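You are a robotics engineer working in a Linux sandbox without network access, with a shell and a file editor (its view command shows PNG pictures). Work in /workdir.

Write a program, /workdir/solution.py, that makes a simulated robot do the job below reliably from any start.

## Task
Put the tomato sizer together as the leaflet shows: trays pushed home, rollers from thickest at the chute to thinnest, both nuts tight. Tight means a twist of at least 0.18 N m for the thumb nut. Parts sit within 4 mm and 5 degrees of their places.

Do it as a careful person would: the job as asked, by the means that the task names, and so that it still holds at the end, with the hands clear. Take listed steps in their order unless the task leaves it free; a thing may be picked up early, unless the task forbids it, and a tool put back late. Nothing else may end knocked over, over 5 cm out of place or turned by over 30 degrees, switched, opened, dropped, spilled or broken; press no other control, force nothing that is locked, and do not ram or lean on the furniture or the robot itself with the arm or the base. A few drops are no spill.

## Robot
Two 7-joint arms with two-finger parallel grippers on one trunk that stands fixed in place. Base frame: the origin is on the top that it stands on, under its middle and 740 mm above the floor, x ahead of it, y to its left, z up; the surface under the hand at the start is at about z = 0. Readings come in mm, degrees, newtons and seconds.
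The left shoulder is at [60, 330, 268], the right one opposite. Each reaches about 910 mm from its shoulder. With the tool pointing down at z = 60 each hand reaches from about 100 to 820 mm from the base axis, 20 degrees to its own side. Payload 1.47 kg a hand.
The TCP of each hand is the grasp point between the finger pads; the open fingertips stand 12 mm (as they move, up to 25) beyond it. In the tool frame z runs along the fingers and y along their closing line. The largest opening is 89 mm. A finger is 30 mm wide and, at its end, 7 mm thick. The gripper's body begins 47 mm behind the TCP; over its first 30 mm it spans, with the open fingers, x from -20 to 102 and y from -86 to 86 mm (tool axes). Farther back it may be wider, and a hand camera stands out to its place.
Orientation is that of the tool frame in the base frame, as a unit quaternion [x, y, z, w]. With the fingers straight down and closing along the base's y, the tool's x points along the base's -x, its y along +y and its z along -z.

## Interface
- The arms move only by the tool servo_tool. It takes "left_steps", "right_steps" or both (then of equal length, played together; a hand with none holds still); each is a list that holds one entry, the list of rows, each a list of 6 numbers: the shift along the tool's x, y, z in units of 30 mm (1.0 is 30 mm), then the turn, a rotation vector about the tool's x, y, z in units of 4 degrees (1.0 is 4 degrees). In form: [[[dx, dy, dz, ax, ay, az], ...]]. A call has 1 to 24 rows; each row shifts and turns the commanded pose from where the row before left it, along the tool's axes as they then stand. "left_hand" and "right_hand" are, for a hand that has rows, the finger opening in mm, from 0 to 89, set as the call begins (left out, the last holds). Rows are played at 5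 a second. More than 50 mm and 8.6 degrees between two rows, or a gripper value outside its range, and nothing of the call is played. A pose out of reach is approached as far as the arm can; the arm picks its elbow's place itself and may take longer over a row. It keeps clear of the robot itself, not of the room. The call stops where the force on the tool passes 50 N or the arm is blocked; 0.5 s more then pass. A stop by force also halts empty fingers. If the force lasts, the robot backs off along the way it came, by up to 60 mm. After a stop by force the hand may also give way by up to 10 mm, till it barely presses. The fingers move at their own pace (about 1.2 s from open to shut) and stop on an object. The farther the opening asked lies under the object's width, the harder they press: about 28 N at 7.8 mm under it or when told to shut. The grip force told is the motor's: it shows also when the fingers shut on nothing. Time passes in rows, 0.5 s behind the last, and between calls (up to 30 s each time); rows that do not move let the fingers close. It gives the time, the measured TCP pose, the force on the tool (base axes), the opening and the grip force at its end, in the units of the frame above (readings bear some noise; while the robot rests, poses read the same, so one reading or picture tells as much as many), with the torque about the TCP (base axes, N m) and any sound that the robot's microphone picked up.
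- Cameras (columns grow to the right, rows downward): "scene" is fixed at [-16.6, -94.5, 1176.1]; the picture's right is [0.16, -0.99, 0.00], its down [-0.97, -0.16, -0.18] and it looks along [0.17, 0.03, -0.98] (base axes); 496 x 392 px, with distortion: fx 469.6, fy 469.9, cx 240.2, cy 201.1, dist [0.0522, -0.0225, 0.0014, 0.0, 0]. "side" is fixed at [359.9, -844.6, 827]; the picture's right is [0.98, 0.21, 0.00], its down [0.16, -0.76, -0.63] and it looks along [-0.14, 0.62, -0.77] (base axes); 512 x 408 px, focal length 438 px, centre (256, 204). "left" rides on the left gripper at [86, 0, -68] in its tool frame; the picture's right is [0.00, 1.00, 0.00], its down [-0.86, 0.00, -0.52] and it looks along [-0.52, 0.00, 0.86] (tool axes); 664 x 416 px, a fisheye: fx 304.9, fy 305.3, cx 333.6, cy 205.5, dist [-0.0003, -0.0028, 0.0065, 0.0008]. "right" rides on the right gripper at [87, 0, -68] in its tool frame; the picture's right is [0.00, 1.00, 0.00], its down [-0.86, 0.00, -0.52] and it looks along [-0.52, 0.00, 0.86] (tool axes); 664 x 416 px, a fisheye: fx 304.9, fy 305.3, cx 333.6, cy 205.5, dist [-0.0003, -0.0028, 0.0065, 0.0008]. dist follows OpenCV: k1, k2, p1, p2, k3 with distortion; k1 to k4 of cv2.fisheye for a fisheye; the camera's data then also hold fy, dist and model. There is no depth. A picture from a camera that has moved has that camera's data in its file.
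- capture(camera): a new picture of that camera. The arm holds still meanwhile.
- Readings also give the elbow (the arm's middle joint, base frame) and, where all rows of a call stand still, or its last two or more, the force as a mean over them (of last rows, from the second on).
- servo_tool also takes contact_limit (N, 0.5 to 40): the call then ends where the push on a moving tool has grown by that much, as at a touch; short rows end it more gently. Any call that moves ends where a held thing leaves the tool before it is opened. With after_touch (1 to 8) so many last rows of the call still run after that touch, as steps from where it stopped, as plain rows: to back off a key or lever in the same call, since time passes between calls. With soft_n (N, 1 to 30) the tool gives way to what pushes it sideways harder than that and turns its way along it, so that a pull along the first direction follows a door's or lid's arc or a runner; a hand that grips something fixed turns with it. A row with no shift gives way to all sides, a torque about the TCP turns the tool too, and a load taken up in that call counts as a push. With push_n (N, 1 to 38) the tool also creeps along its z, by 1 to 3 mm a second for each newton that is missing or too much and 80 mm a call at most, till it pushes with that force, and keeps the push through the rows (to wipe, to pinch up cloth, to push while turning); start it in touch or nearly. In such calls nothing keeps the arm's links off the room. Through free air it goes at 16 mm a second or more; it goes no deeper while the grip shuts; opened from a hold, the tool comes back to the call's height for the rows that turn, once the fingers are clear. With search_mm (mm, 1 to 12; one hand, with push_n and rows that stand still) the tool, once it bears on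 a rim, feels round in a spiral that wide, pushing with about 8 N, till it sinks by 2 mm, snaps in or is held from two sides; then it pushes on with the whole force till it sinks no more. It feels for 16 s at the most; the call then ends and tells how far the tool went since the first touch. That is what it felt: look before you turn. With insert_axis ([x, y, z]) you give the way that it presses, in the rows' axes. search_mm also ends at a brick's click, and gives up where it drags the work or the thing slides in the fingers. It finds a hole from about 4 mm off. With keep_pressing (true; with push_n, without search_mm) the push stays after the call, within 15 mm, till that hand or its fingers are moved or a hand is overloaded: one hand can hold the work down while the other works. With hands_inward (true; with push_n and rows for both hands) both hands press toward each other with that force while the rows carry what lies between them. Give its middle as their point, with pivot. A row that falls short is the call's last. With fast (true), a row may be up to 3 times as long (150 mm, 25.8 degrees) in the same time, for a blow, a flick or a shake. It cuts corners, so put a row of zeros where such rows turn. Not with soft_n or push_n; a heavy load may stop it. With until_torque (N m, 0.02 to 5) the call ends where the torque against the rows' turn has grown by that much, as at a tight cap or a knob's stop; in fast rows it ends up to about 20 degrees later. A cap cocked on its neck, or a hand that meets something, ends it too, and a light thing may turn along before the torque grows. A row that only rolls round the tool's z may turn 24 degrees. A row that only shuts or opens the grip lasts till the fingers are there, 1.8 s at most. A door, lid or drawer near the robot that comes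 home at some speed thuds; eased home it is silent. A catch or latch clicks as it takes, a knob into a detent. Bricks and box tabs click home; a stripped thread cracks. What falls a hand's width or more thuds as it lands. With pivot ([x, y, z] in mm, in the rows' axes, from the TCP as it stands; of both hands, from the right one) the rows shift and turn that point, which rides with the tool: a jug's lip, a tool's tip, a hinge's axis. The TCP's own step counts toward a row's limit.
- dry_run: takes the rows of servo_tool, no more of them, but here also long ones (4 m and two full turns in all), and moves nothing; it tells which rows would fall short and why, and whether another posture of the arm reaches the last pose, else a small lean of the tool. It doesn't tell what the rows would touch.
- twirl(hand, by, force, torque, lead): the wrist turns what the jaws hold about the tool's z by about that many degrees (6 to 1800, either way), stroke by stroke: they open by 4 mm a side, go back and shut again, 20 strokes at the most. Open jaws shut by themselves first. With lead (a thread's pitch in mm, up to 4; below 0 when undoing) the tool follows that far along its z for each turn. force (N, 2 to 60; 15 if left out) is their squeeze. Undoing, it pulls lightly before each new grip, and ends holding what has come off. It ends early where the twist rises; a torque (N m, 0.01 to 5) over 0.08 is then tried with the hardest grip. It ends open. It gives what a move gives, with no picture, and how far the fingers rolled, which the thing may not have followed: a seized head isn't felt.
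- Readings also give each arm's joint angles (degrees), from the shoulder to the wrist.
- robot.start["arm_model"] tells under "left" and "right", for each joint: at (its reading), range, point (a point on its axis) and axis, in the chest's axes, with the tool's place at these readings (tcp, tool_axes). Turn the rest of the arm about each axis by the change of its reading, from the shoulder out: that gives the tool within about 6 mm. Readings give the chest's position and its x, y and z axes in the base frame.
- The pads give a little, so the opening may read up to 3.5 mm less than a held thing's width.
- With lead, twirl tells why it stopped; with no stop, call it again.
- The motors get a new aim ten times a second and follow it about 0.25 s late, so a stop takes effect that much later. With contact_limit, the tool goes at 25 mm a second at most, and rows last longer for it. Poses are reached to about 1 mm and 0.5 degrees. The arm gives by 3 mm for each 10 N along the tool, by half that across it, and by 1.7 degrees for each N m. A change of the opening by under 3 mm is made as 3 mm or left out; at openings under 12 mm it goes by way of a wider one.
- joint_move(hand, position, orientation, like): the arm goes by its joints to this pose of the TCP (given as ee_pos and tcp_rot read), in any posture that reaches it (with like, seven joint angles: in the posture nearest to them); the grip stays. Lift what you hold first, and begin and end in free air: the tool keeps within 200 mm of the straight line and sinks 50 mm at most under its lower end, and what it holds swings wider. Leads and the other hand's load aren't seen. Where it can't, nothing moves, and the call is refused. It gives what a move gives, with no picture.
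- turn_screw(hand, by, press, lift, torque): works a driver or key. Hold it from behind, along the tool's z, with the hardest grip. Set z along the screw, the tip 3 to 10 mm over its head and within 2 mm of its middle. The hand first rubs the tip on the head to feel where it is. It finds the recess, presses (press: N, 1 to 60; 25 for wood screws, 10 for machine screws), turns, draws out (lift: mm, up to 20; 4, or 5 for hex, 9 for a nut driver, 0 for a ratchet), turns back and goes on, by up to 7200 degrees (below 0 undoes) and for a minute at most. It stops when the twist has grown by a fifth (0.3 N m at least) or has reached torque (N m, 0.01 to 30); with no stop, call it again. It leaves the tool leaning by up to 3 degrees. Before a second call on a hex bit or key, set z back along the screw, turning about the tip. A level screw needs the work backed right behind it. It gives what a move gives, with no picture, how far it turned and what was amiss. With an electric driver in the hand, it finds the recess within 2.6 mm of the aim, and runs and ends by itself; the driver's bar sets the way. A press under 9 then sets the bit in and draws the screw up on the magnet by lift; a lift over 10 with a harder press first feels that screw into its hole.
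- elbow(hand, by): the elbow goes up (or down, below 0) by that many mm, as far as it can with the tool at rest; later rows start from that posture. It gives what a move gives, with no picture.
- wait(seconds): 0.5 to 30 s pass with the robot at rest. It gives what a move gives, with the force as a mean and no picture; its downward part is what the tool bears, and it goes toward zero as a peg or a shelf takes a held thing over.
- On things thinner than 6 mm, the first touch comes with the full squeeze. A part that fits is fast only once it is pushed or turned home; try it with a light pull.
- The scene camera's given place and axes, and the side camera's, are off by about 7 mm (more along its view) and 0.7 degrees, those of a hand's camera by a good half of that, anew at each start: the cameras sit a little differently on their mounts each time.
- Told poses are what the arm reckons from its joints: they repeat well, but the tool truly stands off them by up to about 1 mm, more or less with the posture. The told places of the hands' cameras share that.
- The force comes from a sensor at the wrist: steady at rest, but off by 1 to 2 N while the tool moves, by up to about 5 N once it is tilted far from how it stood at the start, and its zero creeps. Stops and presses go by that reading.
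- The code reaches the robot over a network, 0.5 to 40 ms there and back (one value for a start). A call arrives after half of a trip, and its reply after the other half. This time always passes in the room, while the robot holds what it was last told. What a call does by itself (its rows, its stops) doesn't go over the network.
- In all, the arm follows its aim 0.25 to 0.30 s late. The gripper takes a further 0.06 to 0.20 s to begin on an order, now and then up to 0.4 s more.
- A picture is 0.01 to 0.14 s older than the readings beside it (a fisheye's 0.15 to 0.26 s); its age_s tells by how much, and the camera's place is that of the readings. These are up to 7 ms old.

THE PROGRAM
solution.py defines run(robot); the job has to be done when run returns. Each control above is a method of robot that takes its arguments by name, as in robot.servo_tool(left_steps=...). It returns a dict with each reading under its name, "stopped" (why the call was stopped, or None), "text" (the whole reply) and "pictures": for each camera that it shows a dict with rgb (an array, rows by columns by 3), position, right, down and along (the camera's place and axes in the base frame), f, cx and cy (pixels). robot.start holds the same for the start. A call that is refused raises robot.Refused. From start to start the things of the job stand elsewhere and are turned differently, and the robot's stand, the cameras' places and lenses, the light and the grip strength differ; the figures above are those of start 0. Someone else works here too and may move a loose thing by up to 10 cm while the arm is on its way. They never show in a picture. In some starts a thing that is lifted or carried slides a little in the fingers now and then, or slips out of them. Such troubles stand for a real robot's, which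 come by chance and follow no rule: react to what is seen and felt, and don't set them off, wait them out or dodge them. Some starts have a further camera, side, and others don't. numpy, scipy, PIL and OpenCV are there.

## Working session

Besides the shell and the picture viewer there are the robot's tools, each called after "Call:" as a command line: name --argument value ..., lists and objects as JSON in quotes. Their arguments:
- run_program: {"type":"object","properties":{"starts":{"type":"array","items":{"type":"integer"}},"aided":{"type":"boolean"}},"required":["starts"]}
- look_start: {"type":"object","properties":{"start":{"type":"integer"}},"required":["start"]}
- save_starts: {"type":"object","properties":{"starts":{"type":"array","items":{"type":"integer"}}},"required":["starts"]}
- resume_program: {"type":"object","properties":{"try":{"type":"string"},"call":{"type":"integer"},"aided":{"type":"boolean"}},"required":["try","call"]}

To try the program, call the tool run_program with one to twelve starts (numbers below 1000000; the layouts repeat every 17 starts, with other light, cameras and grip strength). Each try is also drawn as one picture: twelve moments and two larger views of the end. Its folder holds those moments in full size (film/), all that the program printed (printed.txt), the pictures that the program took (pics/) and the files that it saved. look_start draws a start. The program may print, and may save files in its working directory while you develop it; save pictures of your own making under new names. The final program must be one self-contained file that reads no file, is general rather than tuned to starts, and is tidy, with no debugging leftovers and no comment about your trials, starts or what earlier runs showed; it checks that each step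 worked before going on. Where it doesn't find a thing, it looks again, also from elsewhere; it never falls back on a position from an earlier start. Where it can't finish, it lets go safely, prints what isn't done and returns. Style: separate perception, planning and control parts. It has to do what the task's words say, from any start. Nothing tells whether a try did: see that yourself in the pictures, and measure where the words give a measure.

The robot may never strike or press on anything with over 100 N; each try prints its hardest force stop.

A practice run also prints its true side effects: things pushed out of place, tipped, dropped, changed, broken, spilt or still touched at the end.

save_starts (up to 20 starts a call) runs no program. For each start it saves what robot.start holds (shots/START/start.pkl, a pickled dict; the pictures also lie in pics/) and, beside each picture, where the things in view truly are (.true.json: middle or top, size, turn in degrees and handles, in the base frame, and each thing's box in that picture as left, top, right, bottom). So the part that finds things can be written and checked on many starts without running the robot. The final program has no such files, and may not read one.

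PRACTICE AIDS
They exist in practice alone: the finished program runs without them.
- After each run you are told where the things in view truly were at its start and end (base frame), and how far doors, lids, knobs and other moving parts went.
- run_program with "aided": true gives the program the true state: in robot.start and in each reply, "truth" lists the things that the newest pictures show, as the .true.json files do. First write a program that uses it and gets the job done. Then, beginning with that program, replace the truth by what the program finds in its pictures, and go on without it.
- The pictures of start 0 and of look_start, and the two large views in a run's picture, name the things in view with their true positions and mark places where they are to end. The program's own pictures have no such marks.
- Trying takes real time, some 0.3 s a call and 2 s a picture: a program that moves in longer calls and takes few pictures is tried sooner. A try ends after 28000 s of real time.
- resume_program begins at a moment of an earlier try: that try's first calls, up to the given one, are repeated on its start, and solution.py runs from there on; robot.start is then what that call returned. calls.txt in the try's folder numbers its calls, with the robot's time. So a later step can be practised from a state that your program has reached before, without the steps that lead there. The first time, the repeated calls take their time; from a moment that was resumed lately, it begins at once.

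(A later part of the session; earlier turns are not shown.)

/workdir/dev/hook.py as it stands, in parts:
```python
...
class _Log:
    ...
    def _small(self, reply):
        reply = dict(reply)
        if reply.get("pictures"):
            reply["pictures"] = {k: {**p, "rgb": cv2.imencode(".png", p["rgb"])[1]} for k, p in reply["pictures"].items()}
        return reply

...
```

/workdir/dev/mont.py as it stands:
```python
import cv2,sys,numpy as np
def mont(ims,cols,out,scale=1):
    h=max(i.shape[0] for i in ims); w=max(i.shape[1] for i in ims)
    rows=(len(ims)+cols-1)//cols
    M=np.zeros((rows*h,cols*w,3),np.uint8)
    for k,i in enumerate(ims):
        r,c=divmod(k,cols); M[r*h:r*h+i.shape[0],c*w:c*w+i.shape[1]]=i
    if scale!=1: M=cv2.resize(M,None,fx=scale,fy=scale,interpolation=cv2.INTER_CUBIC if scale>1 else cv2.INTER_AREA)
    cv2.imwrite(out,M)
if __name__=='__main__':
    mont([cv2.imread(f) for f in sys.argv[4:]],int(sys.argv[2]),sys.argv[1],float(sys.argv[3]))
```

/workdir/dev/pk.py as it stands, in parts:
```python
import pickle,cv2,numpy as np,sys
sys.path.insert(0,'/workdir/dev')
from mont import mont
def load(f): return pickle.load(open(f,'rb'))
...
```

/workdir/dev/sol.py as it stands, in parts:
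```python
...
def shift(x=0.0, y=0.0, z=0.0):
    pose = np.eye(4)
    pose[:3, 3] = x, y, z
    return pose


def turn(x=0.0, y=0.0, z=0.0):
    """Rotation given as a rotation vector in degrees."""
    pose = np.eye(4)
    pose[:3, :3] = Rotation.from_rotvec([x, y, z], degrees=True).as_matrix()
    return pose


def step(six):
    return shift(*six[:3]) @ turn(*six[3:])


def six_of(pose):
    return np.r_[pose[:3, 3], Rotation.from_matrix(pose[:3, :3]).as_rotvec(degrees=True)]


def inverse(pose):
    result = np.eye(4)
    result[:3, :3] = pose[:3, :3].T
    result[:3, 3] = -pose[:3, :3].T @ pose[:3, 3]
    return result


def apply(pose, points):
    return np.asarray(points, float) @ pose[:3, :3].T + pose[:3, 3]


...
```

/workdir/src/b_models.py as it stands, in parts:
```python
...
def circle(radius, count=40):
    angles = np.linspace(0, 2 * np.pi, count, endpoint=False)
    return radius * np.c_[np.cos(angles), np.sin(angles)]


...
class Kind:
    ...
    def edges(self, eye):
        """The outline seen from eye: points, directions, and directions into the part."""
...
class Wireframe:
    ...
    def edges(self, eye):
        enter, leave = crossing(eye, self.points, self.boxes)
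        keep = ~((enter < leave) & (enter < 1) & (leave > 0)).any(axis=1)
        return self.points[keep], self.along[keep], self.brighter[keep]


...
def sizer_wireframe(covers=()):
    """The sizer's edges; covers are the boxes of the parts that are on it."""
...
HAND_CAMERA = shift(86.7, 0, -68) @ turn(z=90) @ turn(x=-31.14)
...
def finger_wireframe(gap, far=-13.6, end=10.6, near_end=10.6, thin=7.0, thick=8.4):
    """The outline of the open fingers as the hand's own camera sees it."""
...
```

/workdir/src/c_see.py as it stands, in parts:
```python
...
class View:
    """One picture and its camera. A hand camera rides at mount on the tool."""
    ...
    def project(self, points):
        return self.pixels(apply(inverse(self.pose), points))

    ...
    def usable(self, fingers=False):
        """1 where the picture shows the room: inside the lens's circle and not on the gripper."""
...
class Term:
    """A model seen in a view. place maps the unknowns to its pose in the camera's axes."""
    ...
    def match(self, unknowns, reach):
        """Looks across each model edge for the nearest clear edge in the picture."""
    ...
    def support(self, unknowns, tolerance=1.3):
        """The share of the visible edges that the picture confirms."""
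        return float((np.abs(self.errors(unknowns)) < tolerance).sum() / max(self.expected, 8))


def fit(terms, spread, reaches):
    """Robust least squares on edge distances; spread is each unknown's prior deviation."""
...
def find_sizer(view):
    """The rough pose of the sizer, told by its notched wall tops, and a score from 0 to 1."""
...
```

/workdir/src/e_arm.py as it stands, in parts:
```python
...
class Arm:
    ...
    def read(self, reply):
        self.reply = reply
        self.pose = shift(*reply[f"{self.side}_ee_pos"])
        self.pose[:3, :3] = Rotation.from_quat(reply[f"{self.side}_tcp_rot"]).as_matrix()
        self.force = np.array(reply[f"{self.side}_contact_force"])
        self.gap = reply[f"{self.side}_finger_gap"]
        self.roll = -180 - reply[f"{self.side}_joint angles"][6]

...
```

Call:
run_program --starts '[19,27]' --aided true

```text
start 19: the program ran to its end; ended at 155 s after 97 calls; force stops 0; side effects: none; picture: runs/010_start19/film.png
truly, at the start (base frame, mm): catch tray middle [201.0, -246.0, 17.0], turned -101.0 degrees; catch tray middle [264.0, -367.0, 17.0], turned -132.0 degrees; catch tray middle [227.0, -96.0, 17.0], turned -99.0 degrees; thickest roller middle [216.0, 242.0, 30.0], turned -105.0 degrees; thick roller middle [245.0, 354.0, 30.0], turned -105.0 degrees; thin roller middle [201.0, 186.0, 30.0], turned -105.0 degrees; thinnest roller middle [231.0, 298.0, 30.0], turned -105.0 degrees; keeper bar middle [405.0, -337.0, 6.0], turned -93.0 degrees; keeper bar middle [446.0, -304.0, 6.0], turned -91.0 degrees; thumb nut middle [587.0, 341.0, 9.0], turned 25.0 degrees; thumb nut middle [557.0, 414.0, 9.0], turned -143.0 degrees; leaflet middle [591.0, 58.0, 133.0], turned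 -87.0 degrees; roller rack middle [223.0, 270.0, 17.0], turned -105.0 degrees
truly, at the end (base frame, mm): catch tray middle [201.0, -246.0, 17.0], turned -101.0 degrees; catch tray middle [264.0, -367.0, 17.0], turned -132.0 degrees; catch tray middle [227.0, -96.0, 17.0], turned -99.0 degrees; thickest roller middle [216.0, 242.0, 30.0], turned -105.0 degrees; thick roller middle [245.0, 354.0, 30.0], turned -105.0 degrees; thin roller middle [201.0, 186.0, 30.0], turned -105.0 degrees; thinnest roller middle [231.0, 298.0, 30.0], turned -105.0 degrees; keeper bar middle [405.0, -337.0, 6.0], turned -93.0 degrees; keeper bar middle [446.0, -304.0, 6.0], turned -91.0 degrees; thumb nut middle [587.0, 341.0, 9.0], turned 25.0 degrees; thumb nut middle [557.0, 414.0, 9.0], turned -143.0 degrees; guide roller middle [265.0, 660.0, 25.0], turned -90.0 degrees; guide roller middle [265.0, 590.0, 25.0], turned -90.0 degrees; retaining cap middle [345.0, 660.0, 8.0], turned -90.0 degrees; retaining cap middle [345.0, 590.0, 8.0], turned -90.0 degrees; peel plate middle [425.0, 625.0, 36.0], turned -90.0 degrees
park right 4 [ 330.  -75.  320. -180.   -0.   -0.] None [ 0.  -0.7 -0.2  0.  -0.2 -0.2] -197
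park left 7 [ 330.   75.  320. -180.    0.   -0.] None [-0.1 -0.8  0.  -0.  -0.2 -0. ] -203
[(0.76, array([406.,  40.,   0.])), (0.34, array([448., 672.,   0.])), (0.67, array([396.,  44.,   0.])), (0.71, array([396.,  38.,   0.]))]
frame 180 -25 right 12 [ 468.7   52.1  181.8 -232.1    0.    25. ] None [-0.1 -0.3 -1.   0.1 -0.2  0.2] -258
frame 135 0 right 16 [ 506.3   45.3  252.7 -270.3   -0.    -0. ] None [-0.6  0.4 -0.2 -0.1  0.  -0.1] -275
frame 90 -25 right 20 [ 550.6   51.1  181.8 -321.1    0.    25. ] None [ 0.1  1.1 -0.7  0.   0.2 -0. ] -339
frame 0 20 right 25 [459.7  53.6 237.3 -53.6   0.  -20. ] None [ 0.3  0.3 -0.3 -0.1  0.1  0. ] -59
frame 0 -25 right 29 [548.   42.5 181.8 -42.5   0.   25. ] None [ 0.7 -0.1 -0.8  0.  -0.3 -0.1] -50
frame -45 0 right 33 [506.5  46.8 215.4 -91.8  -0.   -0. ] None [ 0.1 -1.1 -0.3 -0.1  0.   0. ] -98
frame -90 -25 right 37 [ 465.7   42.   181.8 -132.     0.    25. ] None [ 0.2 -0.8  0.1  0.3  0.2  0.1] -97
leaflet right 41 [555.9  41.7 341.3 -41.7   0.  -20. ] None [ 0.2 -0.4 -0.7  0.1  0.2 -0.1] -56
survey -170 -280 0 right 45 [258.9  20.3 305.9 -20.3   0.   25. ] None [ 0.9 -0.3  0.6 -0.1  0.1  0.1] -6
survey 90 -280 30 right 51 [ 508.9   14.   305.9 -344.    -0.    25. ] None [-0.2  0.4  0.1  0.   0.2 -0.4] -310
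park right 56 [ 330.  -75.  320. -180.   -0.   -0.] None [ 0.7 -0.3 -0.6  0.2  0.  -0.1] -160
frame -90 -25 left 59 [ 490.9  -45.2  181.8 -315.2    0.    25. ] None [ 0.8  0.9 -1.4 -0.1 -0.1 -0.1] -334
frame 0 -25 left 64 [497.5 -35.7 181.8 -35.7   0.   25. ] None [-0.2  0.  -0.6  0.4  0.1  0.1] -27
frame 0 20 left 68 [398.1 -46.8 237.3 -46.8   0.  -20. ] None [ 0.3  0.6  0.1  0.2 -0.1  0.2] -59
frame 45 -15 left 72 [455.3 -36.  250.5 -81.    0.   15. ] None [-0.6 -0.4 -0.6 -0.   0.  -0.1] -68
frame 90 -25 left 76 [ 416.4  -33.8  181.8 -123.8    0.    25. ] None [ 0.2 -0.4  0.3 -0.1  0.1  0.2] -91
frame 135 0 left 80 [ 465.8  -40.1  252.7 -175.1   -0.    -0. ] None [0.1 0.6 0.6 0.  0.  0.1] -174
frame 180 -25 left 84 [ 408.5  -45.2  181.8 -225.2    0.    25. ] None [-0.6 -0.4 -0.3 -0.2 -0.   0.3] -236
survey 90 300 30 left 89 [495.7   5.  305.9 -25.   -0.   25. ] None [-0.8 -0.   0.6  0.1  0.1 -0.2] -13
survey -130 300 30 left 93 [277.2   9.  305.9 -21.   -0.   25. ] None [-0.2 -0.1  1.2 -0.   0.   0.2] -25
park left 98 [ 330.   75.  320. -180.    0.   -0.] None [-0.2 -0.2  0.2 -0.1 -0.1  0.1] -188

start 27: the program ran to its end; ended at 104 s after 80 calls; force stops 0; side effects: none; picture: runs/010_start27/film.png
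truly, at the start (base frame, mm): catch tray middle [354.0, -751.0, 17.0], turned 93.0 degrees; catch tray middle [192.0, -828.0, 17.0], turned -62.0 degrees; catch tray middle [192.0, -560.0, 17.0], turned -73.0 degrees; thickest roller middle [210.0, -159.0, 30.0], turned -77.0 degrees; thick roller middle [185.0, -46.0, 30.0], turned -77.0 degrees; thin roller middle [223.0, -216.0, 30.0], turned -77.0 degrees; thinnest roller middle [198.0, -103.0, 30.0], turned -77.0 degrees; keeper bar middle [501.0, -768.0, 6.0], turned -89.0 degrees; keeper bar middle [460.0, -761.0, 6.0], turned -88.0 degrees; thumb nut middle [467.0, -205.0, 9.0], turned -90.0 degrees; thumb nut middle [511.0, -132.0, 9.0], turned -165.0 degrees; peel plate middle [425.0, 125.0, 36.0], turned -90.0 degrees; plate stand middle [425.0, 125.0, 8.0], turned -90.0 degrees; retaining cap middle [345.0, 90.0, 8.0], turned -90.0 degrees; guide roller middle [265.0, 90.0, 25.0], turned -90.0 degrees; retaining cap middle [345.0, 160.0, 8.0], turned -90.0 degrees
truly, at the end (base frame, mm): catch tray middle [354.0, -751.0, 17.0], turned 93.0 degrees; catch tray middle [192.0, -828.0, 17.0], turned -62.0 degrees; catch tray middle [192.0, -560.0, 17.0], turned -73.0 degrees; thickest roller middle [210.0, -159.0, 30.0], turned -77.0 degrees; thick roller middle [185.0, -46.0, 30.0], turned -77.0 degrees; thin roller middle [223.0, -216.0, 30.0], turned -77.0 degrees; thinnest roller middle [198.0, -103.0, 30.0], turned -77.0 degrees; keeper bar middle [501.0, -768.0, 6.0], turned -89.0 degrees; keeper bar middle [460.0, -761.0, 6.0], turned -88.0 degrees; thumb nut middle [467.0, -205.0, 9.0], turned -90.0 degrees; thumb nut middle [511.0, -132.0, 9.0], turned -165.0 degrees; basil label roll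 middle [275.0, 690.0, 23.0], turned -90.0 degrees; hub flange middle [280.0, 575.0, 25.0], turned -90.0 degrees; cover flange middle [420.0, 575.0, 9.0], turned -90.0 degrees
park right 3 [ 330.  -75.  320. -180.   -0.   -0.] None [-0.2  0.4  0.4 -0.1  0.2  0. ] -187
park left 6 [ 330.   75.  320. -180.    0.   -0.] None [ 0.8  0.7 -0.5  0.   0.   0.2] -196
[(0.74, array([ 388., -448.,    0.])), (0.35, array([ 404., -400.,    0.])), (0.31, array([550., 232., -30.])), (0.5, array([ 404., -446.,    0.]))]
frame 180 -25 right 10 [ 294.4  -23.6  181.8 -156.4    0.    25. ] None [-0.6 -1.  -0.4  0.2 -0.  -0.1] -145
frame 135 0 right 14 [ 361.6  -20.8  252.7 -204.2   -0.    -0. ] None [-0.1 -0.4  0.4  0.   0.   0.2] -199
frame 90 -25 right 18 [ 333.4  -10.3  181.8 -259.7    0.    25. ] None [-1.   0.8 -0.8 -0.2 -0.2  0. ] -264
frame 45 -15 right 22 [ 363.   -15.3  250.5 -299.7    0.    15. ] None [ 0.5 -0.1  0.1 -0.1  0.3 -0.1] -292
frame 0 20 right 26 [ 280.7  -24.9  237.3 -335.1    0.   -20. ] None [ 0.8  0.  -0.1 -0.1 -0.   0. ] -299
frame 0 -25 right 30 [ 403.9  -17.   181.8 -343.     0.    25. ] None [ 0.2  0.  -0.1 -0.1  0.2 -0.1] -331
frame -45 0 right 36 [349.6 -19.9 215.4 -25.1  -0.   -0. ] None [ 0.6  0.6  0.3 -0.1 -0.2  0.1] -82
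frame -90 -25 right 40 [372.4 -28.3 181.8 -61.7   0.   25. ] None [ 0.7  0.   0.3  0.2 -0.  -0. ] -109
leaflet right 45 [ 414.   -16.6  341.3 -343.4    0.   -20. ] None [ 0.6  0.6 -0.1 -0.  -0.  -0.2] -355
survey -170 -280 0 right 49 [ 457.1  -60.6  305.9 -299.4    0.    25. ] None [ 0.2 -0.2  0.5 -0.2 -0.  -0. ] -295
survey 90 -280 180 right 57 [ 530.9  -48.6  305.9 -131.4    0.    25. ] None [-0.1 -0.5  0.1 -0.1 -0.  -0.2] -165
survey 90 300 0 right 62 [517.8  20.6 305.9 -20.6   0.   25. ] None [ 1.2  0.8  1.2 -0.1  0.2 -0.4] -51
survey -130 300 0 right 66 [321.2  34.5 305.9 -34.5   0.   25. ] None [ 0.4  0.   0.4  0.   0.1 -0.2] -82
park right 71 [ 330.  -75.  320. -180.   -0.   -0.] None [ 1.1 -1.1  0.6 -0.   0.  -0.3] -232
park left 81 [ 330.   75.  320. -180.    0.   -0.] None [ 0.8  0.9 -0.6  0.   0.   0.3] -195
```

```bash
cd /workdir && sed -i "s/s=arm.play(P);print(tag.*/s=arm.play(P);_LOG._log.append(('tag',tag,{}))/; s/;print(\[(round(s,2).*for s,p in r\]);/;/" dev/gather.py && cat src/a_base.py src/b_models.py src/c_see.py src/e_arm.py dev/gather.py dev/hook.py > solution.py
```

```text
(no output)
```

Call:
run_program --starts '[17,18,20,22,25,28,30,31,32]' --aided true

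```text
start 17: the program ran to its end; ended at 139 s after 92 calls; force stops 0; side effects: none; picture: runs/011_start17/film.png
truly, at the start (base frame, mm): catch tray middle [262.0, -387.0, 17.0], turned -93.0 degrees; catch tray middle [179.0, -525.0, 17.0], turned -21.0 degrees; catch tray middle [118.0, -190.0, 17.0], turned 42.0 degrees; thickest roller middle [286.0, 252.0, 30.0], turned -117.0 degrees; thick roller middle [338.0, 355.0, 30.0], turned -117.0 degrees; thin roller middle [259.0, 200.0, 30.0], turned -117.0 degrees; thinnest roller middle [312.0, 304.0, 30.0], turned -117.0 degrees; keeper bar middle [366.0, -418.0, 6.0], turned -92.0 degrees; keeper bar middle [420.0, -410.0, 6.0], turned -89.0 degrees; thumb nut middle [395.0, 95.0, 9.0], turned 100.0 degrees; thumb nut middle [475.0, 181.0, 9.0], turned 122.0 degrees; leaflet middle [579.0, -105.0, 133.0], turned -90.0 degrees; roller rack middle [299.0, 277.0, 17.0], turned -117.0 degrees
truly, at the end (base frame, mm): catch tray middle [262.0, -387.0, 17.0], turned -93.0 degrees; catch tray middle [179.0, -525.0, 17.0], turned -21.0 degrees; catch tray middle [118.0, -190.0, 17.0], turned 42.0 degrees; thickest roller middle [286.0, 252.0, 30.0], turned -117.0 degrees; thick roller middle [338.0, 355.0, 30.0], turned -117.0 degrees; thin roller middle [259.0, 200.0, 30.0], turned -117.0 degrees; thinnest roller middle [312.0, 304.0, 30.0], turned -117.0 degrees; keeper bar middle [366.0, -418.0, 6.0], turned -92.0 degrees; keeper bar middle [420.0, -410.0, 6.0], turned -89.0 degrees; thumb nut middle [395.0, 95.0, 9.0], turned 100.0 degrees; thumb nut middle [475.0, 181.0, 9.0], turned 122.0 degrees; guide roller middle [215.0, 510.0, 25.0], turned -90.0 degrees;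 guide roller middle [215.0, 440.0, 25.0], turned -90.0 degrees; retaining cap middle [295.0, 510.0, 8.0], turned -90.0 degrees; retaining cap middle [295.0, 440.0, 8.0], turned -90.0 degrees; peel plate middle [375.0, 475.0, 36.0], turned -90.0 degrees

start 18: the program ran to its end; ended at 124 s after 77 calls; force stops 0; side effects: none; picture: runs/011_start18/film.png
truly, at the start (base frame, mm): catch tray middle [297.0, -609.0, 17.0], turned -89.0 degrees; catch tray middle [238.0, -776.0, 17.0], turned 154.0 degrees; catch tray middle [203.0, -415.0, 17.0], turned 134.0 degrees; thickest roller middle [229.0, -51.0, 30.0], turned -50.0 degrees; thick roller middle [155.0, 38.0, 30.0], turned -50.0 degrees; thin roller middle [266.0, -96.0, 30.0], turned -50.0 degrees; thinnest roller middle [192.0, -7.0, 30.0], turned -50.0 degrees; keeper bar middle [417.0, -622.0, 6.0], turned -98.0 degrees; keeper bar middle [480.0, -620.0, 6.0], turned 94.0 degrees; thumb nut middle [439.0, -84.0, 9.0], turned -82.0 degrees; thumb nut middle [643.0, -34.0, 9.0], turned 125.0 degrees; roller rack middle [211.0, -30.0, 17.0], turned -50.0 degrees; guide roller middle [265.0, 190.0, 25.0], turned -90.0 degrees
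truly, at the end (base frame, mm): catch tray middle [297.0, -609.0, 17.0], turned -89.0 degrees; catch tray middle [238.0, -776.0, 17.0], turned 154.0 degrees; catch tray middle [203.0, -415.0, 17.0], turned 134.0 degrees; thickest roller middle [229.0, -51.0, 30.0], turned -50.0 degrees; thick roller middle [155.0, 38.0, 30.0], turned -50.0 degrees; thin roller middle [266.0, -96.0, 30.0], turned -50.0 degrees; thinnest roller middle [192.0, -7.0, 30.0], turned -50.0 degrees; keeper bar middle [417.0, -622.0, 6.0], turned -98.0 degrees; keeper bar middle [480.0, -620.0, 6.0], turned 94.0 degrees; thumb nut middle [439.0, -84.0, 9.0], turned -82.0 degrees; thumb nut middle [643.0, -34.0, 9.0], turned 125.0 degrees; hub flange middle [280.0, 675.0, 25.0], turned -90.0 degrees; basil label roll middle [275.0, 790.0, 23.0], turned -90.0 degrees; cover flange middle [420.0, 675.0, 9.0], turned -90.0 degrees

start 20: the program ran to its end; ended at 138 s after 93 calls; force stops 0; side effects: none; picture: runs/011_start20/film.png
truly, at the start (base frame, mm): catch tray middle [343.0, -479.0, 17.0], turned -14.0 degrees; catch tray middle [80.0, -499.0, 17.0], turned -105.0 degrees; catch tray middle [198.0, -207.0, 17.0], turned 23.0 degrees; thickest roller middle [226.0, 166.0, 30.0], turned -127.0 degrees; thick roller middle [296.0, 259.0, 30.0], turned -127.0 degrees; thin roller middle [192.0, 119.0, 30.0], turned -127.0 degrees; thinnest roller middle [261.0, 212.0, 30.0], turned -127.0 degrees; keeper bar middle [420.0, -462.0, 6.0], turned -91.0 degrees; keeper bar middle [475.0, -492.0, 6.0], turned -90.0 degrees; thumb nut middle [473.0, 47.0, 9.0], turned 103.0 degrees; thumb nut middle [495.0, 176.0, 9.0], turned -45.0 degrees; roller rack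 middle [243.0, 189.0, 17.0], turned -127.0 degrees; leaflet middle [610.0, -175.0, 133.0], turned -90.0 degrees
truly, at the end (base frame, mm): catch tray middle [343.0, -479.0, 17.0], turned -14.0 degrees; catch tray middle [80.0, -499.0, 17.0], turned -105.0 degrees; catch tray middle [198.0, -207.0, 17.0], turned 23.0 degrees; thickest roller middle [226.0, 166.0, 30.0], turned -127.0 degrees; thick roller middle [296.0, 259.0, 30.0], turned -127.0 degrees; thin roller middle [192.0, 119.0, 30.0], turned -127.0 degrees; thinnest roller middle [261.0, 212.0, 30.0], turned -127.0 degrees; keeper bar middle [420.0, -462.0, 6.0], turned -91.0 degrees; keeper bar middle [475.0, -492.0, 6.0], turned -90.0 degrees; thumb nut middle [473.0, 47.0, 9.0], turned 103.0 degrees; thumb nut middle [495.0, 176.0, 9.0], turned -45.0 degrees; guide roller middle [265.0, 460.0, 25.0], turned -90.0 degrees; hub flange middle [280.0, 875.0, 25.0], turned -90.0 degrees; guide roller middle [265.0, 390.0, 25.0], turned -90.0 degrees; retaining cap middle [345.0, 460.0, 8.0], turned -90.0 degrees

start 22: the program ran to its end; ended at 152 s after 97 calls; force stops 0; side effects: none; picture: runs/011_start22/film.png
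truly, at the start (base frame, mm): catch tray middle [198.0, -286.0, 17.0], turned -112.0 degrees; catch tray middle [400.0, -244.0, 17.0], turned -117.0 degrees; catch tray middle [171.0, -119.0, 17.0], turned 143.0 degrees; thickest roller middle [281.0, 317.0, 30.0], turned -65.0 degrees; thick roller middle [231.0, 422.0, 30.0], turned -65.0 degrees; thin roller middle [305.0, 264.0, 30.0], turned -65.0 degrees; thinnest roller middle [256.0, 369.0, 30.0], turned -65.0 degrees; keeper bar middle [338.0, -413.0, 6.0], turned -11.0 degrees; keeper bar middle [524.0, -348.0, 6.0], turned -93.0 degrees; thumb nut middle [531.0, 285.0, 9.0], turned -97.0 degrees; thumb nut middle [457.0, 387.0, 9.0], turned -148.0 degrees; leaflet middle [606.0, 23.0, 133.0], turned -90.0 degrees; roller rack middle [269.0, 342.0, 17.0], turned -65.0 degrees
truly, at the end (base frame, mm): catch tray middle [198.0, -286.0, 17.0], turned -112.0 degrees; catch tray middle [400.0, -244.0, 17.0], turned -117.0 degrees; catch tray middle [171.0, -119.0, 17.0], turned 143.0 degrees; thickest roller middle [281.0, 317.0, 30.0], turned -65.0 degrees; thick roller middle [231.0, 422.0, 30.0], turned -65.0 degrees; thin roller middle [305.0, 264.0, 30.0], turned -65.0 degrees; thinnest roller middle [256.0, 369.0, 30.0], turned -65.0 degrees; keeper bar middle [338.0, -413.0, 6.0], turned -11.0 degrees; keeper bar middle [524.0, -348.0, 6.0], turned -93.0 degrees; thumb nut middle [531.0, 285.0, 9.0], turned -97.0 degrees; thumb nut middle [457.0, 387.0, 9.0], turned -148.0 degrees; guide roller middle [265.0, 660.0, 25.0], turned -90.0 degrees; guide roller middle [265.0, 590.0, 25.0], turned -90.0 degrees; retaining cap middle [345.0, 660.0, 8.0], turned -90.0 degrees; retaining cap middle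 [345.0, 590.0, 8.0], turned -90.0 degrees; peel plate middle [425.0, 625.0, 36.0], turned -90.0 degrees

start 25: the program ran to its end; ended at 155 s after 97 calls; force stops 0; side effects: none; picture: runs/011_start25/film.png
truly, at the start (base frame, mm): catch tray middle [251.0, -298.0, 17.0], turned 91.0 degrees; catch tray middle [303.0, -431.0, 17.0], turned 81.0 degrees; catch tray middle [134.0, -47.0, 17.0], turned -144.0 degrees; thickest roller middle [336.0, 296.0, 30.0], turned -85.0 degrees; thick roller middle [326.0, 411.0, 30.0], turned -85.0 degrees; thin roller middle [341.0, 238.0, 30.0], turned -85.0 degrees; thinnest roller middle [331.0, 353.0, 30.0], turned -85.0 degrees; keeper bar middle [403.0, -318.0, 6.0], turned -92.0 degrees; keeper bar middle [547.0, -344.0, 6.0], turned 147.0 degrees; thumb nut middle [457.0, 203.0, 9.0], turned 172.0 degrees; thumb nut middle [455.0, 437.0, 9.0], turned 145.0 degrees; roller rack middle [334.0, 324.0, 17.0], turned -85.0 degrees; leaflet middle [624.0, -2.0, 133.0], turned -92.0 degrees; guide roller middle [265.0, 540.0, 25.0], turned -90.0 degrees; retaining cap middle [345.0, 540.0, 8.0], turned -90.0 degrees; peel plate middle [425.0, 575.0, 36.0], turned -90.0 degrees
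truly, at the end (base frame, mm): catch tray middle [251.0, -298.0, 17.0], turned 91.0 degrees; catch tray middle [303.0, -431.0, 17.0], turned 81.0 degrees; catch tray middle [134.0, -47.0, 17.0], turned -144.0 degrees; thickest roller middle [336.0, 296.0, 30.0], turned -85.0 degrees; thick roller middle [326.0, 411.0, 30.0], turned -85.0 degrees; thin roller middle [341.0, 238.0, 30.0], turned -85.0 degrees; thinnest roller middle [331.0, 353.0, 30.0], turned -85.0 degrees; keeper bar middle [403.0, -318.0, 6.0], turned -92.0 degrees; keeper bar middle [547.0, -344.0, 6.0], turned 147.0 degrees; thumb nut middle [457.0, 203.0, 9.0], turned 172.0 degrees; thumb nut middle [455.0, 437.0, 9.0], turned 145.0 degrees; guide roller middle [265.0, 610.0, 25.0], turned -90.0 degrees; guide roller middle [265.0, 540.0, 25.0], turned -90.0 degrees; retaining cap middle [345.0, 610.0, 8.0], turned -90.0 degrees; retaining cap middle [345.0, 540.0, 8.0], turned -90.0 degrees; peel plate middle [425.0, 575.0, 36.0], turned -90.0 degrees

start 28: the program ran to its end; ended at 151 s after 96 calls; force stops 0; side effects: none; picture: runs/011_start28/film.png
truly, at the start (base frame, mm): catch tray middle [219.0, -307.0, 17.0], turned 46.0 degrees; catch tray middle [211.0, -471.0, 17.0], turned 62.0 degrees; catch tray middle [85.0, -104.0, 17.0], turned -103.0 degrees; thickest roller middle [176.0, 121.0, 30.0], turned -109.0 degrees; thick roller middle [215.0, 231.0, 30.0], turned -109.0 degrees; thin roller middle [157.0, 66.0, 30.0], turned -109.0 degrees; thinnest roller middle [195.0, 176.0, 30.0], turned -109.0 degrees; keeper bar middle [382.0, -380.0, 6.0], turned -104.0 degrees; keeper bar middle [471.0, -368.0, 6.0], turned 86.0 degrees; thumb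 nut middle [368.0, 318.0, 9.0], turned 98.0 degrees; thumb nut middle [406.0, 226.0, 9.0], turned -90.0 degrees; leaflet middle [546.0, 11.0, 133.0], turned -92.0 degrees; roller rack middle [186.0, 148.0, 17.0], turned -109.0 degrees
truly, at the end (base frame, mm): catch tray middle [219.0, -307.0, 17.0], turned 46.0 degrees; catch tray middle [211.0, -471.0, 17.0], turned 62.0 degrees; catch tray middle [85.0, -104.0, 17.0], turned -103.0 degrees; thickest roller middle [176.0, 121.0, 30.0], turned -109.0 degrees; thick roller middle [215.0, 231.0, 30.0], turned -109.0 degrees; thin roller middle [157.0, 66.0, 30.0], turned -109.0 degrees; thinnest roller middle [195.0, 176.0, 30.0], turned -109.0 degrees; keeper bar middle [382.0, -380.0, 6.0], turned -104.0 degrees; keeper bar middle [471.0, -368.0, 6.0], turned 86.0 degrees; thumb nut middle [368.0, 318.0, 9.0], turned 98.0 degrees; thumb nut middle [406.0, 226.0, 9.0], turned -90.0 degrees; guide roller middle [215.0, 560.0, 25.0], turned -90.0 degrees; guide roller middle [215.0, 490.0, 25.0], turned -90.0 degrees; retaining cap middle [295.0, 560.0, 8.0], turned -90.0 degrees; retaining cap middle [295.0, 490.0, 8.0], turned -90.0 degrees; peel plate middle [375.0, 525.0, 36.0], turned -90.0 degrees

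start 30: the program ran to its end; ended at 153 s after 96 calls; force stops 0; side effects: none; picture: runs/011_start30/film.png
truly, at the start (base frame, mm): catch tray middle [232.0, -315.0, 17.0], turned 86.0 degrees; catch tray middle [282.0, -450.0, 17.0], turned 77.0 degrees; catch tray middle [206.0, -208.0, 17.0], turned 111.0 degrees; thickest roller middle [383.0, 280.0, 30.0], turned -77.0 degrees; thick roller middle [355.0, 393.0, 30.0], turned -77.0 degrees; thin roller middle [396.0, 224.0, 30.0], turned -77.0 degrees; thinnest roller middle [369.0, 337.0, 30.0], turned -77.0 degrees; keeper bar middle [410.0, -360.0, 6.0], turned -90.0 degrees; keeper bar middle [576.0, -394.0, 6.0], turned -134.0 degrees; thumb nut middle [547.0, 206.0, 9.0], turned -57.0 degrees; thumb nut middle [609.0, 234.0, 9.0], turned -99.0 degrees; leaflet middle [598.0, -59.0, 133.0], turned -99.0 degrees; roller rack middle [376.0, 308.0, 17.0], turned -77.0 degrees
truly, at the end (base frame, mm): catch tray middle [232.0, -315.0, 17.0], turned 86.0 degrees; catch tray middle [282.0, -450.0, 17.0], turned 77.0 degrees; catch tray middle [206.0, -208.0, 17.0], turned 111.0 degrees; thickest roller middle [383.0, 280.0, 30.0], turned -77.0 degrees; thick roller middle [355.0, 393.0, 30.0], turned -77.0 degrees; thin roller middle [396.0, 224.0, 30.0], turned -77.0 degrees; thinnest roller middle [369.0, 337.0, 30.0], turned -77.0 degrees; keeper bar middle [410.0, -360.0, 6.0], turned -90.0 degrees; keeper bar middle [576.0, -394.0, 6.0], turned -134.0 degrees; thumb nut middle [547.0, 206.0, 9.0], turned -57.0 degrees; thumb nut middle [609.0, 234.0, 9.0], turned -99.0 degrees; guide roller middle [265.0, 560.0, 25.0], turned -90.0 degrees; guide roller middle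 [265.0, 490.0, 25.0], turned -90.0 degrees; retaining cap middle [345.0, 560.0, 8.0], turned -90.0 degrees; retaining cap middle [345.0, 490.0, 8.0], turned -90.0 degrees; peel plate middle [425.0, 525.0, 36.0], turned -90.0 degrees

start 31: the program ran to its end; ended at 147 s after 91 calls; force stops 0; side effects: none; picture: runs/011_start31/film.png
truly, at the start (base frame, mm): catch tray middle [187.0, -518.0, 17.0], turned -95.0 degrees; catch tray middle [237.0, -699.0, 17.0], turned 57.0 degrees; catch tray middle [219.0, -309.0, 17.0], turned -164.0 degrees; thickest roller middle [182.0, -89.0, 30.0], turned -97.0 degrees; thick roller middle [197.0, 26.0, 30.0], turned -97.0 degrees; thin roller middle [175.0, -146.0, 30.0], turned -97.0 degrees; thinnest roller middle [189.0, -31.0, 30.0], turned -97.0 degrees; keeper bar middle [400.0, -572.0, 6.0], turned -90.0 degrees; keeper bar middle [588.0, -604.0, 6.0], turned -145.0 degrees; thumb nut middle [481.0, 55.0, 9.0], turned 147.0 degrees; thumb nut middle [350.0, 91.0, 9.0], turned 14.0 degrees; roller rack middle [186.0, -61.0, 17.0], turned -97.0 degrees
truly, at the end (base frame, mm): catch tray middle [187.0, -518.0, 17.0], turned -95.0 degrees; catch tray middle [237.0, -699.0, 17.0], turned 57.0 degrees; catch tray middle [219.0, -309.0, 17.0], turned -164.0 degrees; thickest roller middle [182.0, -89.0, 30.0], turned -97.0 degrees; thick roller middle [197.0, 26.0, 30.0], turned -97.0 degrees; thin roller middle [175.0, -146.0, 30.0], turned -97.0 degrees; thinnest roller middle [189.0, -31.0, 30.0], turned -97.0 degrees; keeper bar middle [400.0, -572.0, 6.0], turned -90.0 degrees; keeper bar middle [588.0, -604.0, 6.0], turned -145.0 degrees; thumb nut middle [481.0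, 55.0, 9.0], turned 147.0 degrees; thumb nut middle [350.0, 91.0, 9.0], turned 14.0 degrees; guide roller middle [265.0, 360.0, 25.0], turned -90.0 degrees

start 32: the program ran to its end; ended at 136 s after 94 calls; force stops 0; side effects: none; picture: runs/011_start32/film.png
truly, at the start (base frame, mm): catch tray middle [247.0, -462.0, 17.0], turned -99.0 degrees; catch tray middle [281.0, -569.0, 17.0], turned -95.0 degrees; catch tray middle [218.0, -332.0, 17.0], turned -117.0 degrees; thickest roller middle [254.0, 141.0, 30.0], turned -60.0 degrees; thick roller middle [196.0, 242.0, 30.0], turned -60.0 degrees; thin roller middle [283.0, 91.0, 30.0], turned -60.0 degrees; thinnest roller middle [225.0, 192.0, 30.0], turned -60.0 degrees; keeper bar middle [444.0, -505.0, 6.0], turned -88.0 degrees; keeper bar middle [486.0, -289.0, 6.0], turned -90.0 degrees; thumb nut middle [448.0, 130.0, 9.0], turned 54.0 degrees; thumb nut middle [540.0, 132.0, 9.0], turned 142.0 degrees; roller rack middle [240.0, 166.0, 17.0], turned -60.0 degrees
truly, at the end (base frame, mm): catch tray middle [247.0, -462.0, 17.0], turned -99.0 degrees; catch tray middle [281.0, -569.0, 17.0], turned -95.0 degrees; catch tray middle [218.0, -332.0, 17.0], turned -117.0 degrees; thickest roller middle [254.0, 141.0, 30.0], turned -60.0 degrees; thick roller middle [196.0, 242.0, 30.0], turned -60.0 degrees; thin roller middle [283.0, 91.0, 30.0], turned -60.0 degrees; thinnest roller middle [225.0, 192.0, 30.0], turned -60.0 degrees; keeper bar middle [444.0, -505.0, 6.0], turned -88.0 degrees; keeper bar middle [486.0, -289.0, 6.0], turned -90.0 degrees; thumb nut middle [448.0, 130.0, 9.0], turned 54.0 degrees; thumb nut middle [540.0, 132.0, 9.0], turned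 142.0 degrees; guide roller middle [265.0, 460.0, 25.0], turned -90.0 degrees; hub flange middle [280.0, 875.0, 25.0], turned -90.0 degrees; guide roller middle [265.0, 390.0, 25.0], turned -90.0 degrees; retaining cap middle [345.0, 460.0, 8.0], turned -90.0 degrees
```

```bash
cd /workdir && cat > dev/t.py <<'E'
import sys,glob,json,time,pickle; sys.path.insert(0,'/workdir/dev')
from mont import mont
from sol import *
np.set_printoptions(precision=2,suppress=True,linewidth=220)
def toolof(r,h):
    T=shift(*r[h+'_ee_pos']);T[:3,:3]=Rotation.from_quat(r[h+'_tcp_rot']).as_matrix();return T
def full(p): return {**p,'rgb':cv2.imdecode(p['rgb'],1)}
def views(run,want=None):
    L=pickle.load(open(f'/workdir/runs/{run}/log.pkl','rb'));out=[];tag='';last=L[0][2]
    for i,(n,kw,r) in enumerate(L):
        if n=='tag': tag=kw
        elif n=='capture':
            c=kw['camera']
            t=tag if c in('left','right') else c
            if want and not t.startswith(want): continue
            p=full(r['pictures'][c])
            v=View(p,toolof(last,c),last[c+'_finger_gap'],HAND_CAMERA) if c in('left','right') else View(p)
            v.side=c;v.tag=t;v.truth=r.get('truth');v.n=i;out.append(v)
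        elif 'left_ee_pos' in r: last=r
    return out
def remount(v,m): v.pose=v.tool@m;v._cache={}
def bgr(v,g=None):
    g=g or 150/v.level
    return np.clip(v.picture['rgb'][...,::-1].astype(float)*g,0,255).astype(np.uint8)
def draw(v,items,sc=2,g=None,mask=True,flip=True):
    im=bgr(v,g)
    if mask: im[v.usable()<.5]//=2;im[v.usable()<.5]+=np.uint8([40,0,40])
    im=cv2.resize(im,None,fx=sc,fy=sc,interpolation=cv2.INTER_CUBIC)
    for m,T in items:
        P=m.edges((inverse(T)@v.pose)[:3,3])[0]
        for p in v.project(apply(T,P)): cv2.circle(im,tuple((np.clip((p+.5)*sc-.5,-99,9999)*16).astype(int).tolist()),16 if sc>1 else 10,(255,255,0) if getattr(m,'colour','')!='blue' else (0,255,255),-1,shift=4)
    return np.ascontiguousarray(im[::-1,::-1]) if flip and v.tool is not None else im
G=[r.split('/')[-1] for r in sorted(glob.glob('/workdir/runs/01[01]_*'),key=lambda r:int(r.split('start')[1]))]
FR={0:(350,-105),1:(398,-354),2:(403,45),3:(402,-152),4:(398,-151),5:(402,48),6:(397,-54),7:(400,-52),8:(400,-3),9:(402,-157),10:(398,-452),11:(353,-59),12:(401,-448),13:(396,-59),14:(396,-252),15:(400,-154),16:(350,-102)}
def layout(run): return int(run.split('start')[1])%17
E
cat src/a_base.py src/b_models.py src/c_see.py > dev/sol.py; cat > dev/t1.py <<'E'
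from t import *
W=sizer_wireframe();res={}
for run in G:
    vs=views(run,'frame');s,F=max((find_sizer(v) for v in vs[:2]),key=lambda e:e[0])
    # per-view free start, then joint
    def pl(v,k):
        o=6+6*int(v.side=='left');return lambda x:inverse(shift(*x[18+6*k:21+6*k])@v.tool@HAND_CAMERA@step(x[o:o+6])@turn(*x[21+6*k:24+6*k]))@F@step(x[:6])
    t0=time.time();T=[Term(v,W,pl(v,k)) for k,v in enumerate(vs)]
    x=fit(T,[9,9,3,.01,.01,2]+[5,5,9,1,1,1]*2+[.4,.4,.4,.08,.08,.08]*len(vs),(14,10,7,5,3,2,2))
    print(run,round(s,2),six_of(F@step(x[:6]))[[0,1,2,5]],'R',x[6:12],'L',x[12:18],'pv',x[18:].reshape(-1,6).std(0));print('   ',np.array([t.support(x) for t in T]))
    res[run]=dict(F=F@step(x[:6]),right=HAND_CAMERA@step(x[6:12]),left=HAND_CAMERA@step(x[12:18]))
pickle.dump(res,open('dev/cal.pkl','wb'))
E
python3 dev/t1.py
```

```text
011_start17 0.61 [ 349.82 -104.99    0.24   -0.09] R [-1.99  0.87  2.33 -0.45  0.   -0.37] L [-0.01 -2.94 -1.4  -0.07 -0.15 -0.02] pv [0.14 0.1  0.08 0.03 0.02 0.03]
    [0.91 0.87 0.88 0.85 0.88 0.94 0.91 0.88 0.84 0.87 0.87 0.86 0.9 ]
011_start18 0.49 [ 400.05 -355.15    0.34    0.11] R [-0.46 -0.47  9.73  0.08 -0.08  0.08] L [-1.47 -5.41 -1.76  0.53  0.13  0.22] pv [0.11 0.06 0.04 0.02 0.01 0.04]
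    [0.87 0.8  0.87 0.86 0.94 0.9  0.86]Traceback (most recent call last):
  File "/workdir/dev/t1.py", line 4, in <module>
    vs=views(run,'frame');s,F=max((find_sizer(v) for v in vs[:2]),key=lambda e:e[0])
                              ~~~^^^^^^^^^^^^^^^^^^^^^^^^^^^^^^^^^^^^^^^^^^^^^^^^^^^
ValueError: max() iterable argument is empty
```

```bash
cd /workdir && python3 - <<'E'
import pickle,re
for run in ('010_start19','010_start27'):
    L=pickle.load(open(f'runs/{run}/log.pkl','rb'))
    tags=[re.match(r'(.*) (left|right) (\d+) \[',l) for l in open(f'runs/{run}/printed.txt')]
    for m in [m for m in tags if m][::-1]: L.insert(int(m[3]),('tag',m[1],{}))
    pickle.dump(L,open(f'runs/{run}/log.pkl','wb'))
E
python3 dev/t1.py
```

```text
011_start17 0.61 [ 349.82 -104.99    0.24   -0.09] R [-1.99  0.87  2.33 -0.45  0.   -0.37] L [-0.01 -2.94 -1.4  -0.07 -0.15 -0.02] pv [0.14 0.1  0.08 0.03 0.02 0.03]
    [0.91 0.87 0.88 0.85 0.88 0.94 0.91 0.88 0.84 0.87 0.87 0.86 0.9 ]
011_start18 0.49 [ 400.05 -355.15    0.34    0.11] R [-0.46 -0.47  9.73  0.08 -0.08  0.08] L [-1.47 -5.41 -1.76  0.53  0.13  0.22] pv [0.11 0.06 0.04 0.02 0.01 0.04]
    [0.87 0.8  0.87 0.86 0.94 0.9  0.86]
010_start19 0.6 [400.15  45.13   0.08  -0.05] R [-2.44  1.39  4.17  0.09  0.07  0.73] L [ 4.51 -2.17  6.84 -0.32  0.11 -0.25] pv [0.13 0.11 0.11 0.03 0.02 0.02]
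    [0.88 0.82 0.85 0.87 0.88 0.93 0.9  0.88 0.86 0.87 0.9  0.89 0.84 0.88]
011_start20 0.54 [ 399.53 -155.04    0.17   -0.13] R [ 4.08 -3.24 -5.93 -0.31  0.41  0.01] L [-0.4  -3.24 -4.77 -0.24  0.01  0.12] pv [0.22 0.16 0.16 0.04 0.03 0.03]
    [0.91 0.89 0.87 0.89 0.87 0.87 0.98 0.92 0.83 0.88 0.8  0.81 0.87]
011_start22 0.41 [399.9   44.88   0.2   -0.08] R [ 2.68  1.31 -7.26 -0.27 -0.04  0.58] L [ 4.01  0.17 -9.17 -0.28 -0.46  0.11] pv [0.1  0.15 0.08 0.02 0.03 0.02]
    [0.87 0.83 0.92 0.92 0.88 0.96 0.91 0.86 0.85 0.88 0.91 0.88 0.81 0.9 ]
011_start25 0.61 [400.15  -5.07   0.5   -0.04] R [ 1.74  2.75  2.28 -0.07  0.13 -0.04] L [-2.51  1.96  1.44 -0.16 -0.49 -0.06] pv [0.16 0.12 0.12 0.03 0.02 0.03]
    [0.86 0.85 0.86 0.84 0.88 0.84 0.88 0.89 0.86 0.86 0.89 0.87 0.86 0.88]
010_start27 0.61 [ 399.52 -512.37    0.26   -0.48] R [ 1.51 -1.73 -2.96 -0.17  0.45  0.28] L [0. 0. 0. 0. 0. 0.] pv [0.13 0.16 0.11 0.05 0.04 0.03]
    [0.61 0.57 0.7  0.65 0.6  0.62 0.58 0.67]
011_start28 0.6 [349.74 -55.16   0.69   0.1 ] R [ 4.8   1.84 -3.18 -0.15 -0.18 -0.61] L [-0.   -0.44 -3.27 -0.1  -0.35  0.14] pv [0.17 0.14 0.13 0.03 0.02 0.03]
    [0.94 0.87 0.93 0.9  0.92 0.96 0.91 0.9  0.89 0.87 0.91 0.9  0.89 0.93]
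011_start30 0.52 [ 399.34 -112.33    0.06   -0.79] R [ 4.96 -0.74 -4.24  0.26 -0.12  0.86] L [-2.25 -1.63 -0.9   0.    0.19  0.81] pv [0.13 0.18 0.09 0.03 0.04 0.02]
    [0.6  0.63 0.69 0.66 0.62 0.67 0.61 0.65 0.61 0.57 0.67 0.73 0.62 0.62]
011_start31 0.62 [ 399.96 -254.81    0.61    0.03] R [-1.74 -0.9  -2.58 -0.3   0.59  0.05] L [-0.72  3.48  8.36 -0.19  0.44  0.34] pv [0.12 0.25 0.08 0.02 0.06 0.03]
    [0.87 0.83 0.9  0.88 0.85 0.81 0.93 0.85 0.86 0.85 0.87]
011_start32 0.64 [ 399.81 -155.14    1.     -0.16] R [ 0.54  0.66  0.23 -0.32 -0.35  0.35] L [ 2.35  3.03  1.24 -0.47  0.18  0.16] pv [0.4  0.42 0.22 0.05 0.07 0.05]
    [0.9  0.89 0.91 0.93 0.84 0.91 0.96 0.94 0.85 0.89 0.89 0.81 0.91]
```

```bash
cd /workdir && sed -i "s/s,F=max((find_sizer(v) for v in vs\[:2\]),key=lambda e:e\[0\])/s,F=0,shift(*FR[layout(run)])/" dev/t1.py && python3 dev/t1.py | grep start | grep -E "27|30"; cat > dev/t2.py <<'E'
from t import *
cal=pickle.load(open('dev/cal.pkl','rb'));ims=[]
for run in (G[0],G[2],G[4]):
    vs=views(run,'survey')
    for v in (vs[0],vs[-1]):
        remount(v,cal[run][v.side]);
        im=draw(v,[(finger_wireframe(v.gap),v.tool)],sc=4,g=300/v.level,mask=False)
        ims.append(np.hstack([im[:720,480:1000],im[:720,1660:2180]]))
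mont(ims,2,'v/m2.png')
E
python3 dev/t2.py
```

```text
011_start22 0 [399.9   44.88   0.19  -0.1 ] R [ 2.69  1.31 -7.26 -0.27 -0.05  0.6 ] L [ 4.01  0.17 -9.16 -0.28 -0.47  0.12] pv [0.1  0.15 0.08 0.02 0.03 0.02]
010_start27 0 [ 400.   -455.03    0.28   -0.01] R [ 2.02 -1.87 -2.79 -0.16  0.43 -0.18] L [0. 0. 0. 0. 0. 0.] pv [0.08 0.08 0.1  0.02 0.02 0.03]
011_start28 0 [349.74 -55.16   0.69   0.1 ] R [ 4.8   1.84 -3.18 -0.15 -0.18 -0.61] L [-0.   -0.44 -3.27 -0.1  -0.35  0.14] pv [0.17 0.14 0.13 0.03 0.02 0.03]
011_start30 0 [399.9  -54.79   0.4   -0.2 ] R [ 5.56 -1.52 -4.5   0.1  -0.14  0.29] L [-1.35 -0.87 -0.88  0.17  0.11  0.22] pv [0.07 0.11 0.09 0.02 0.02 0.03]
```

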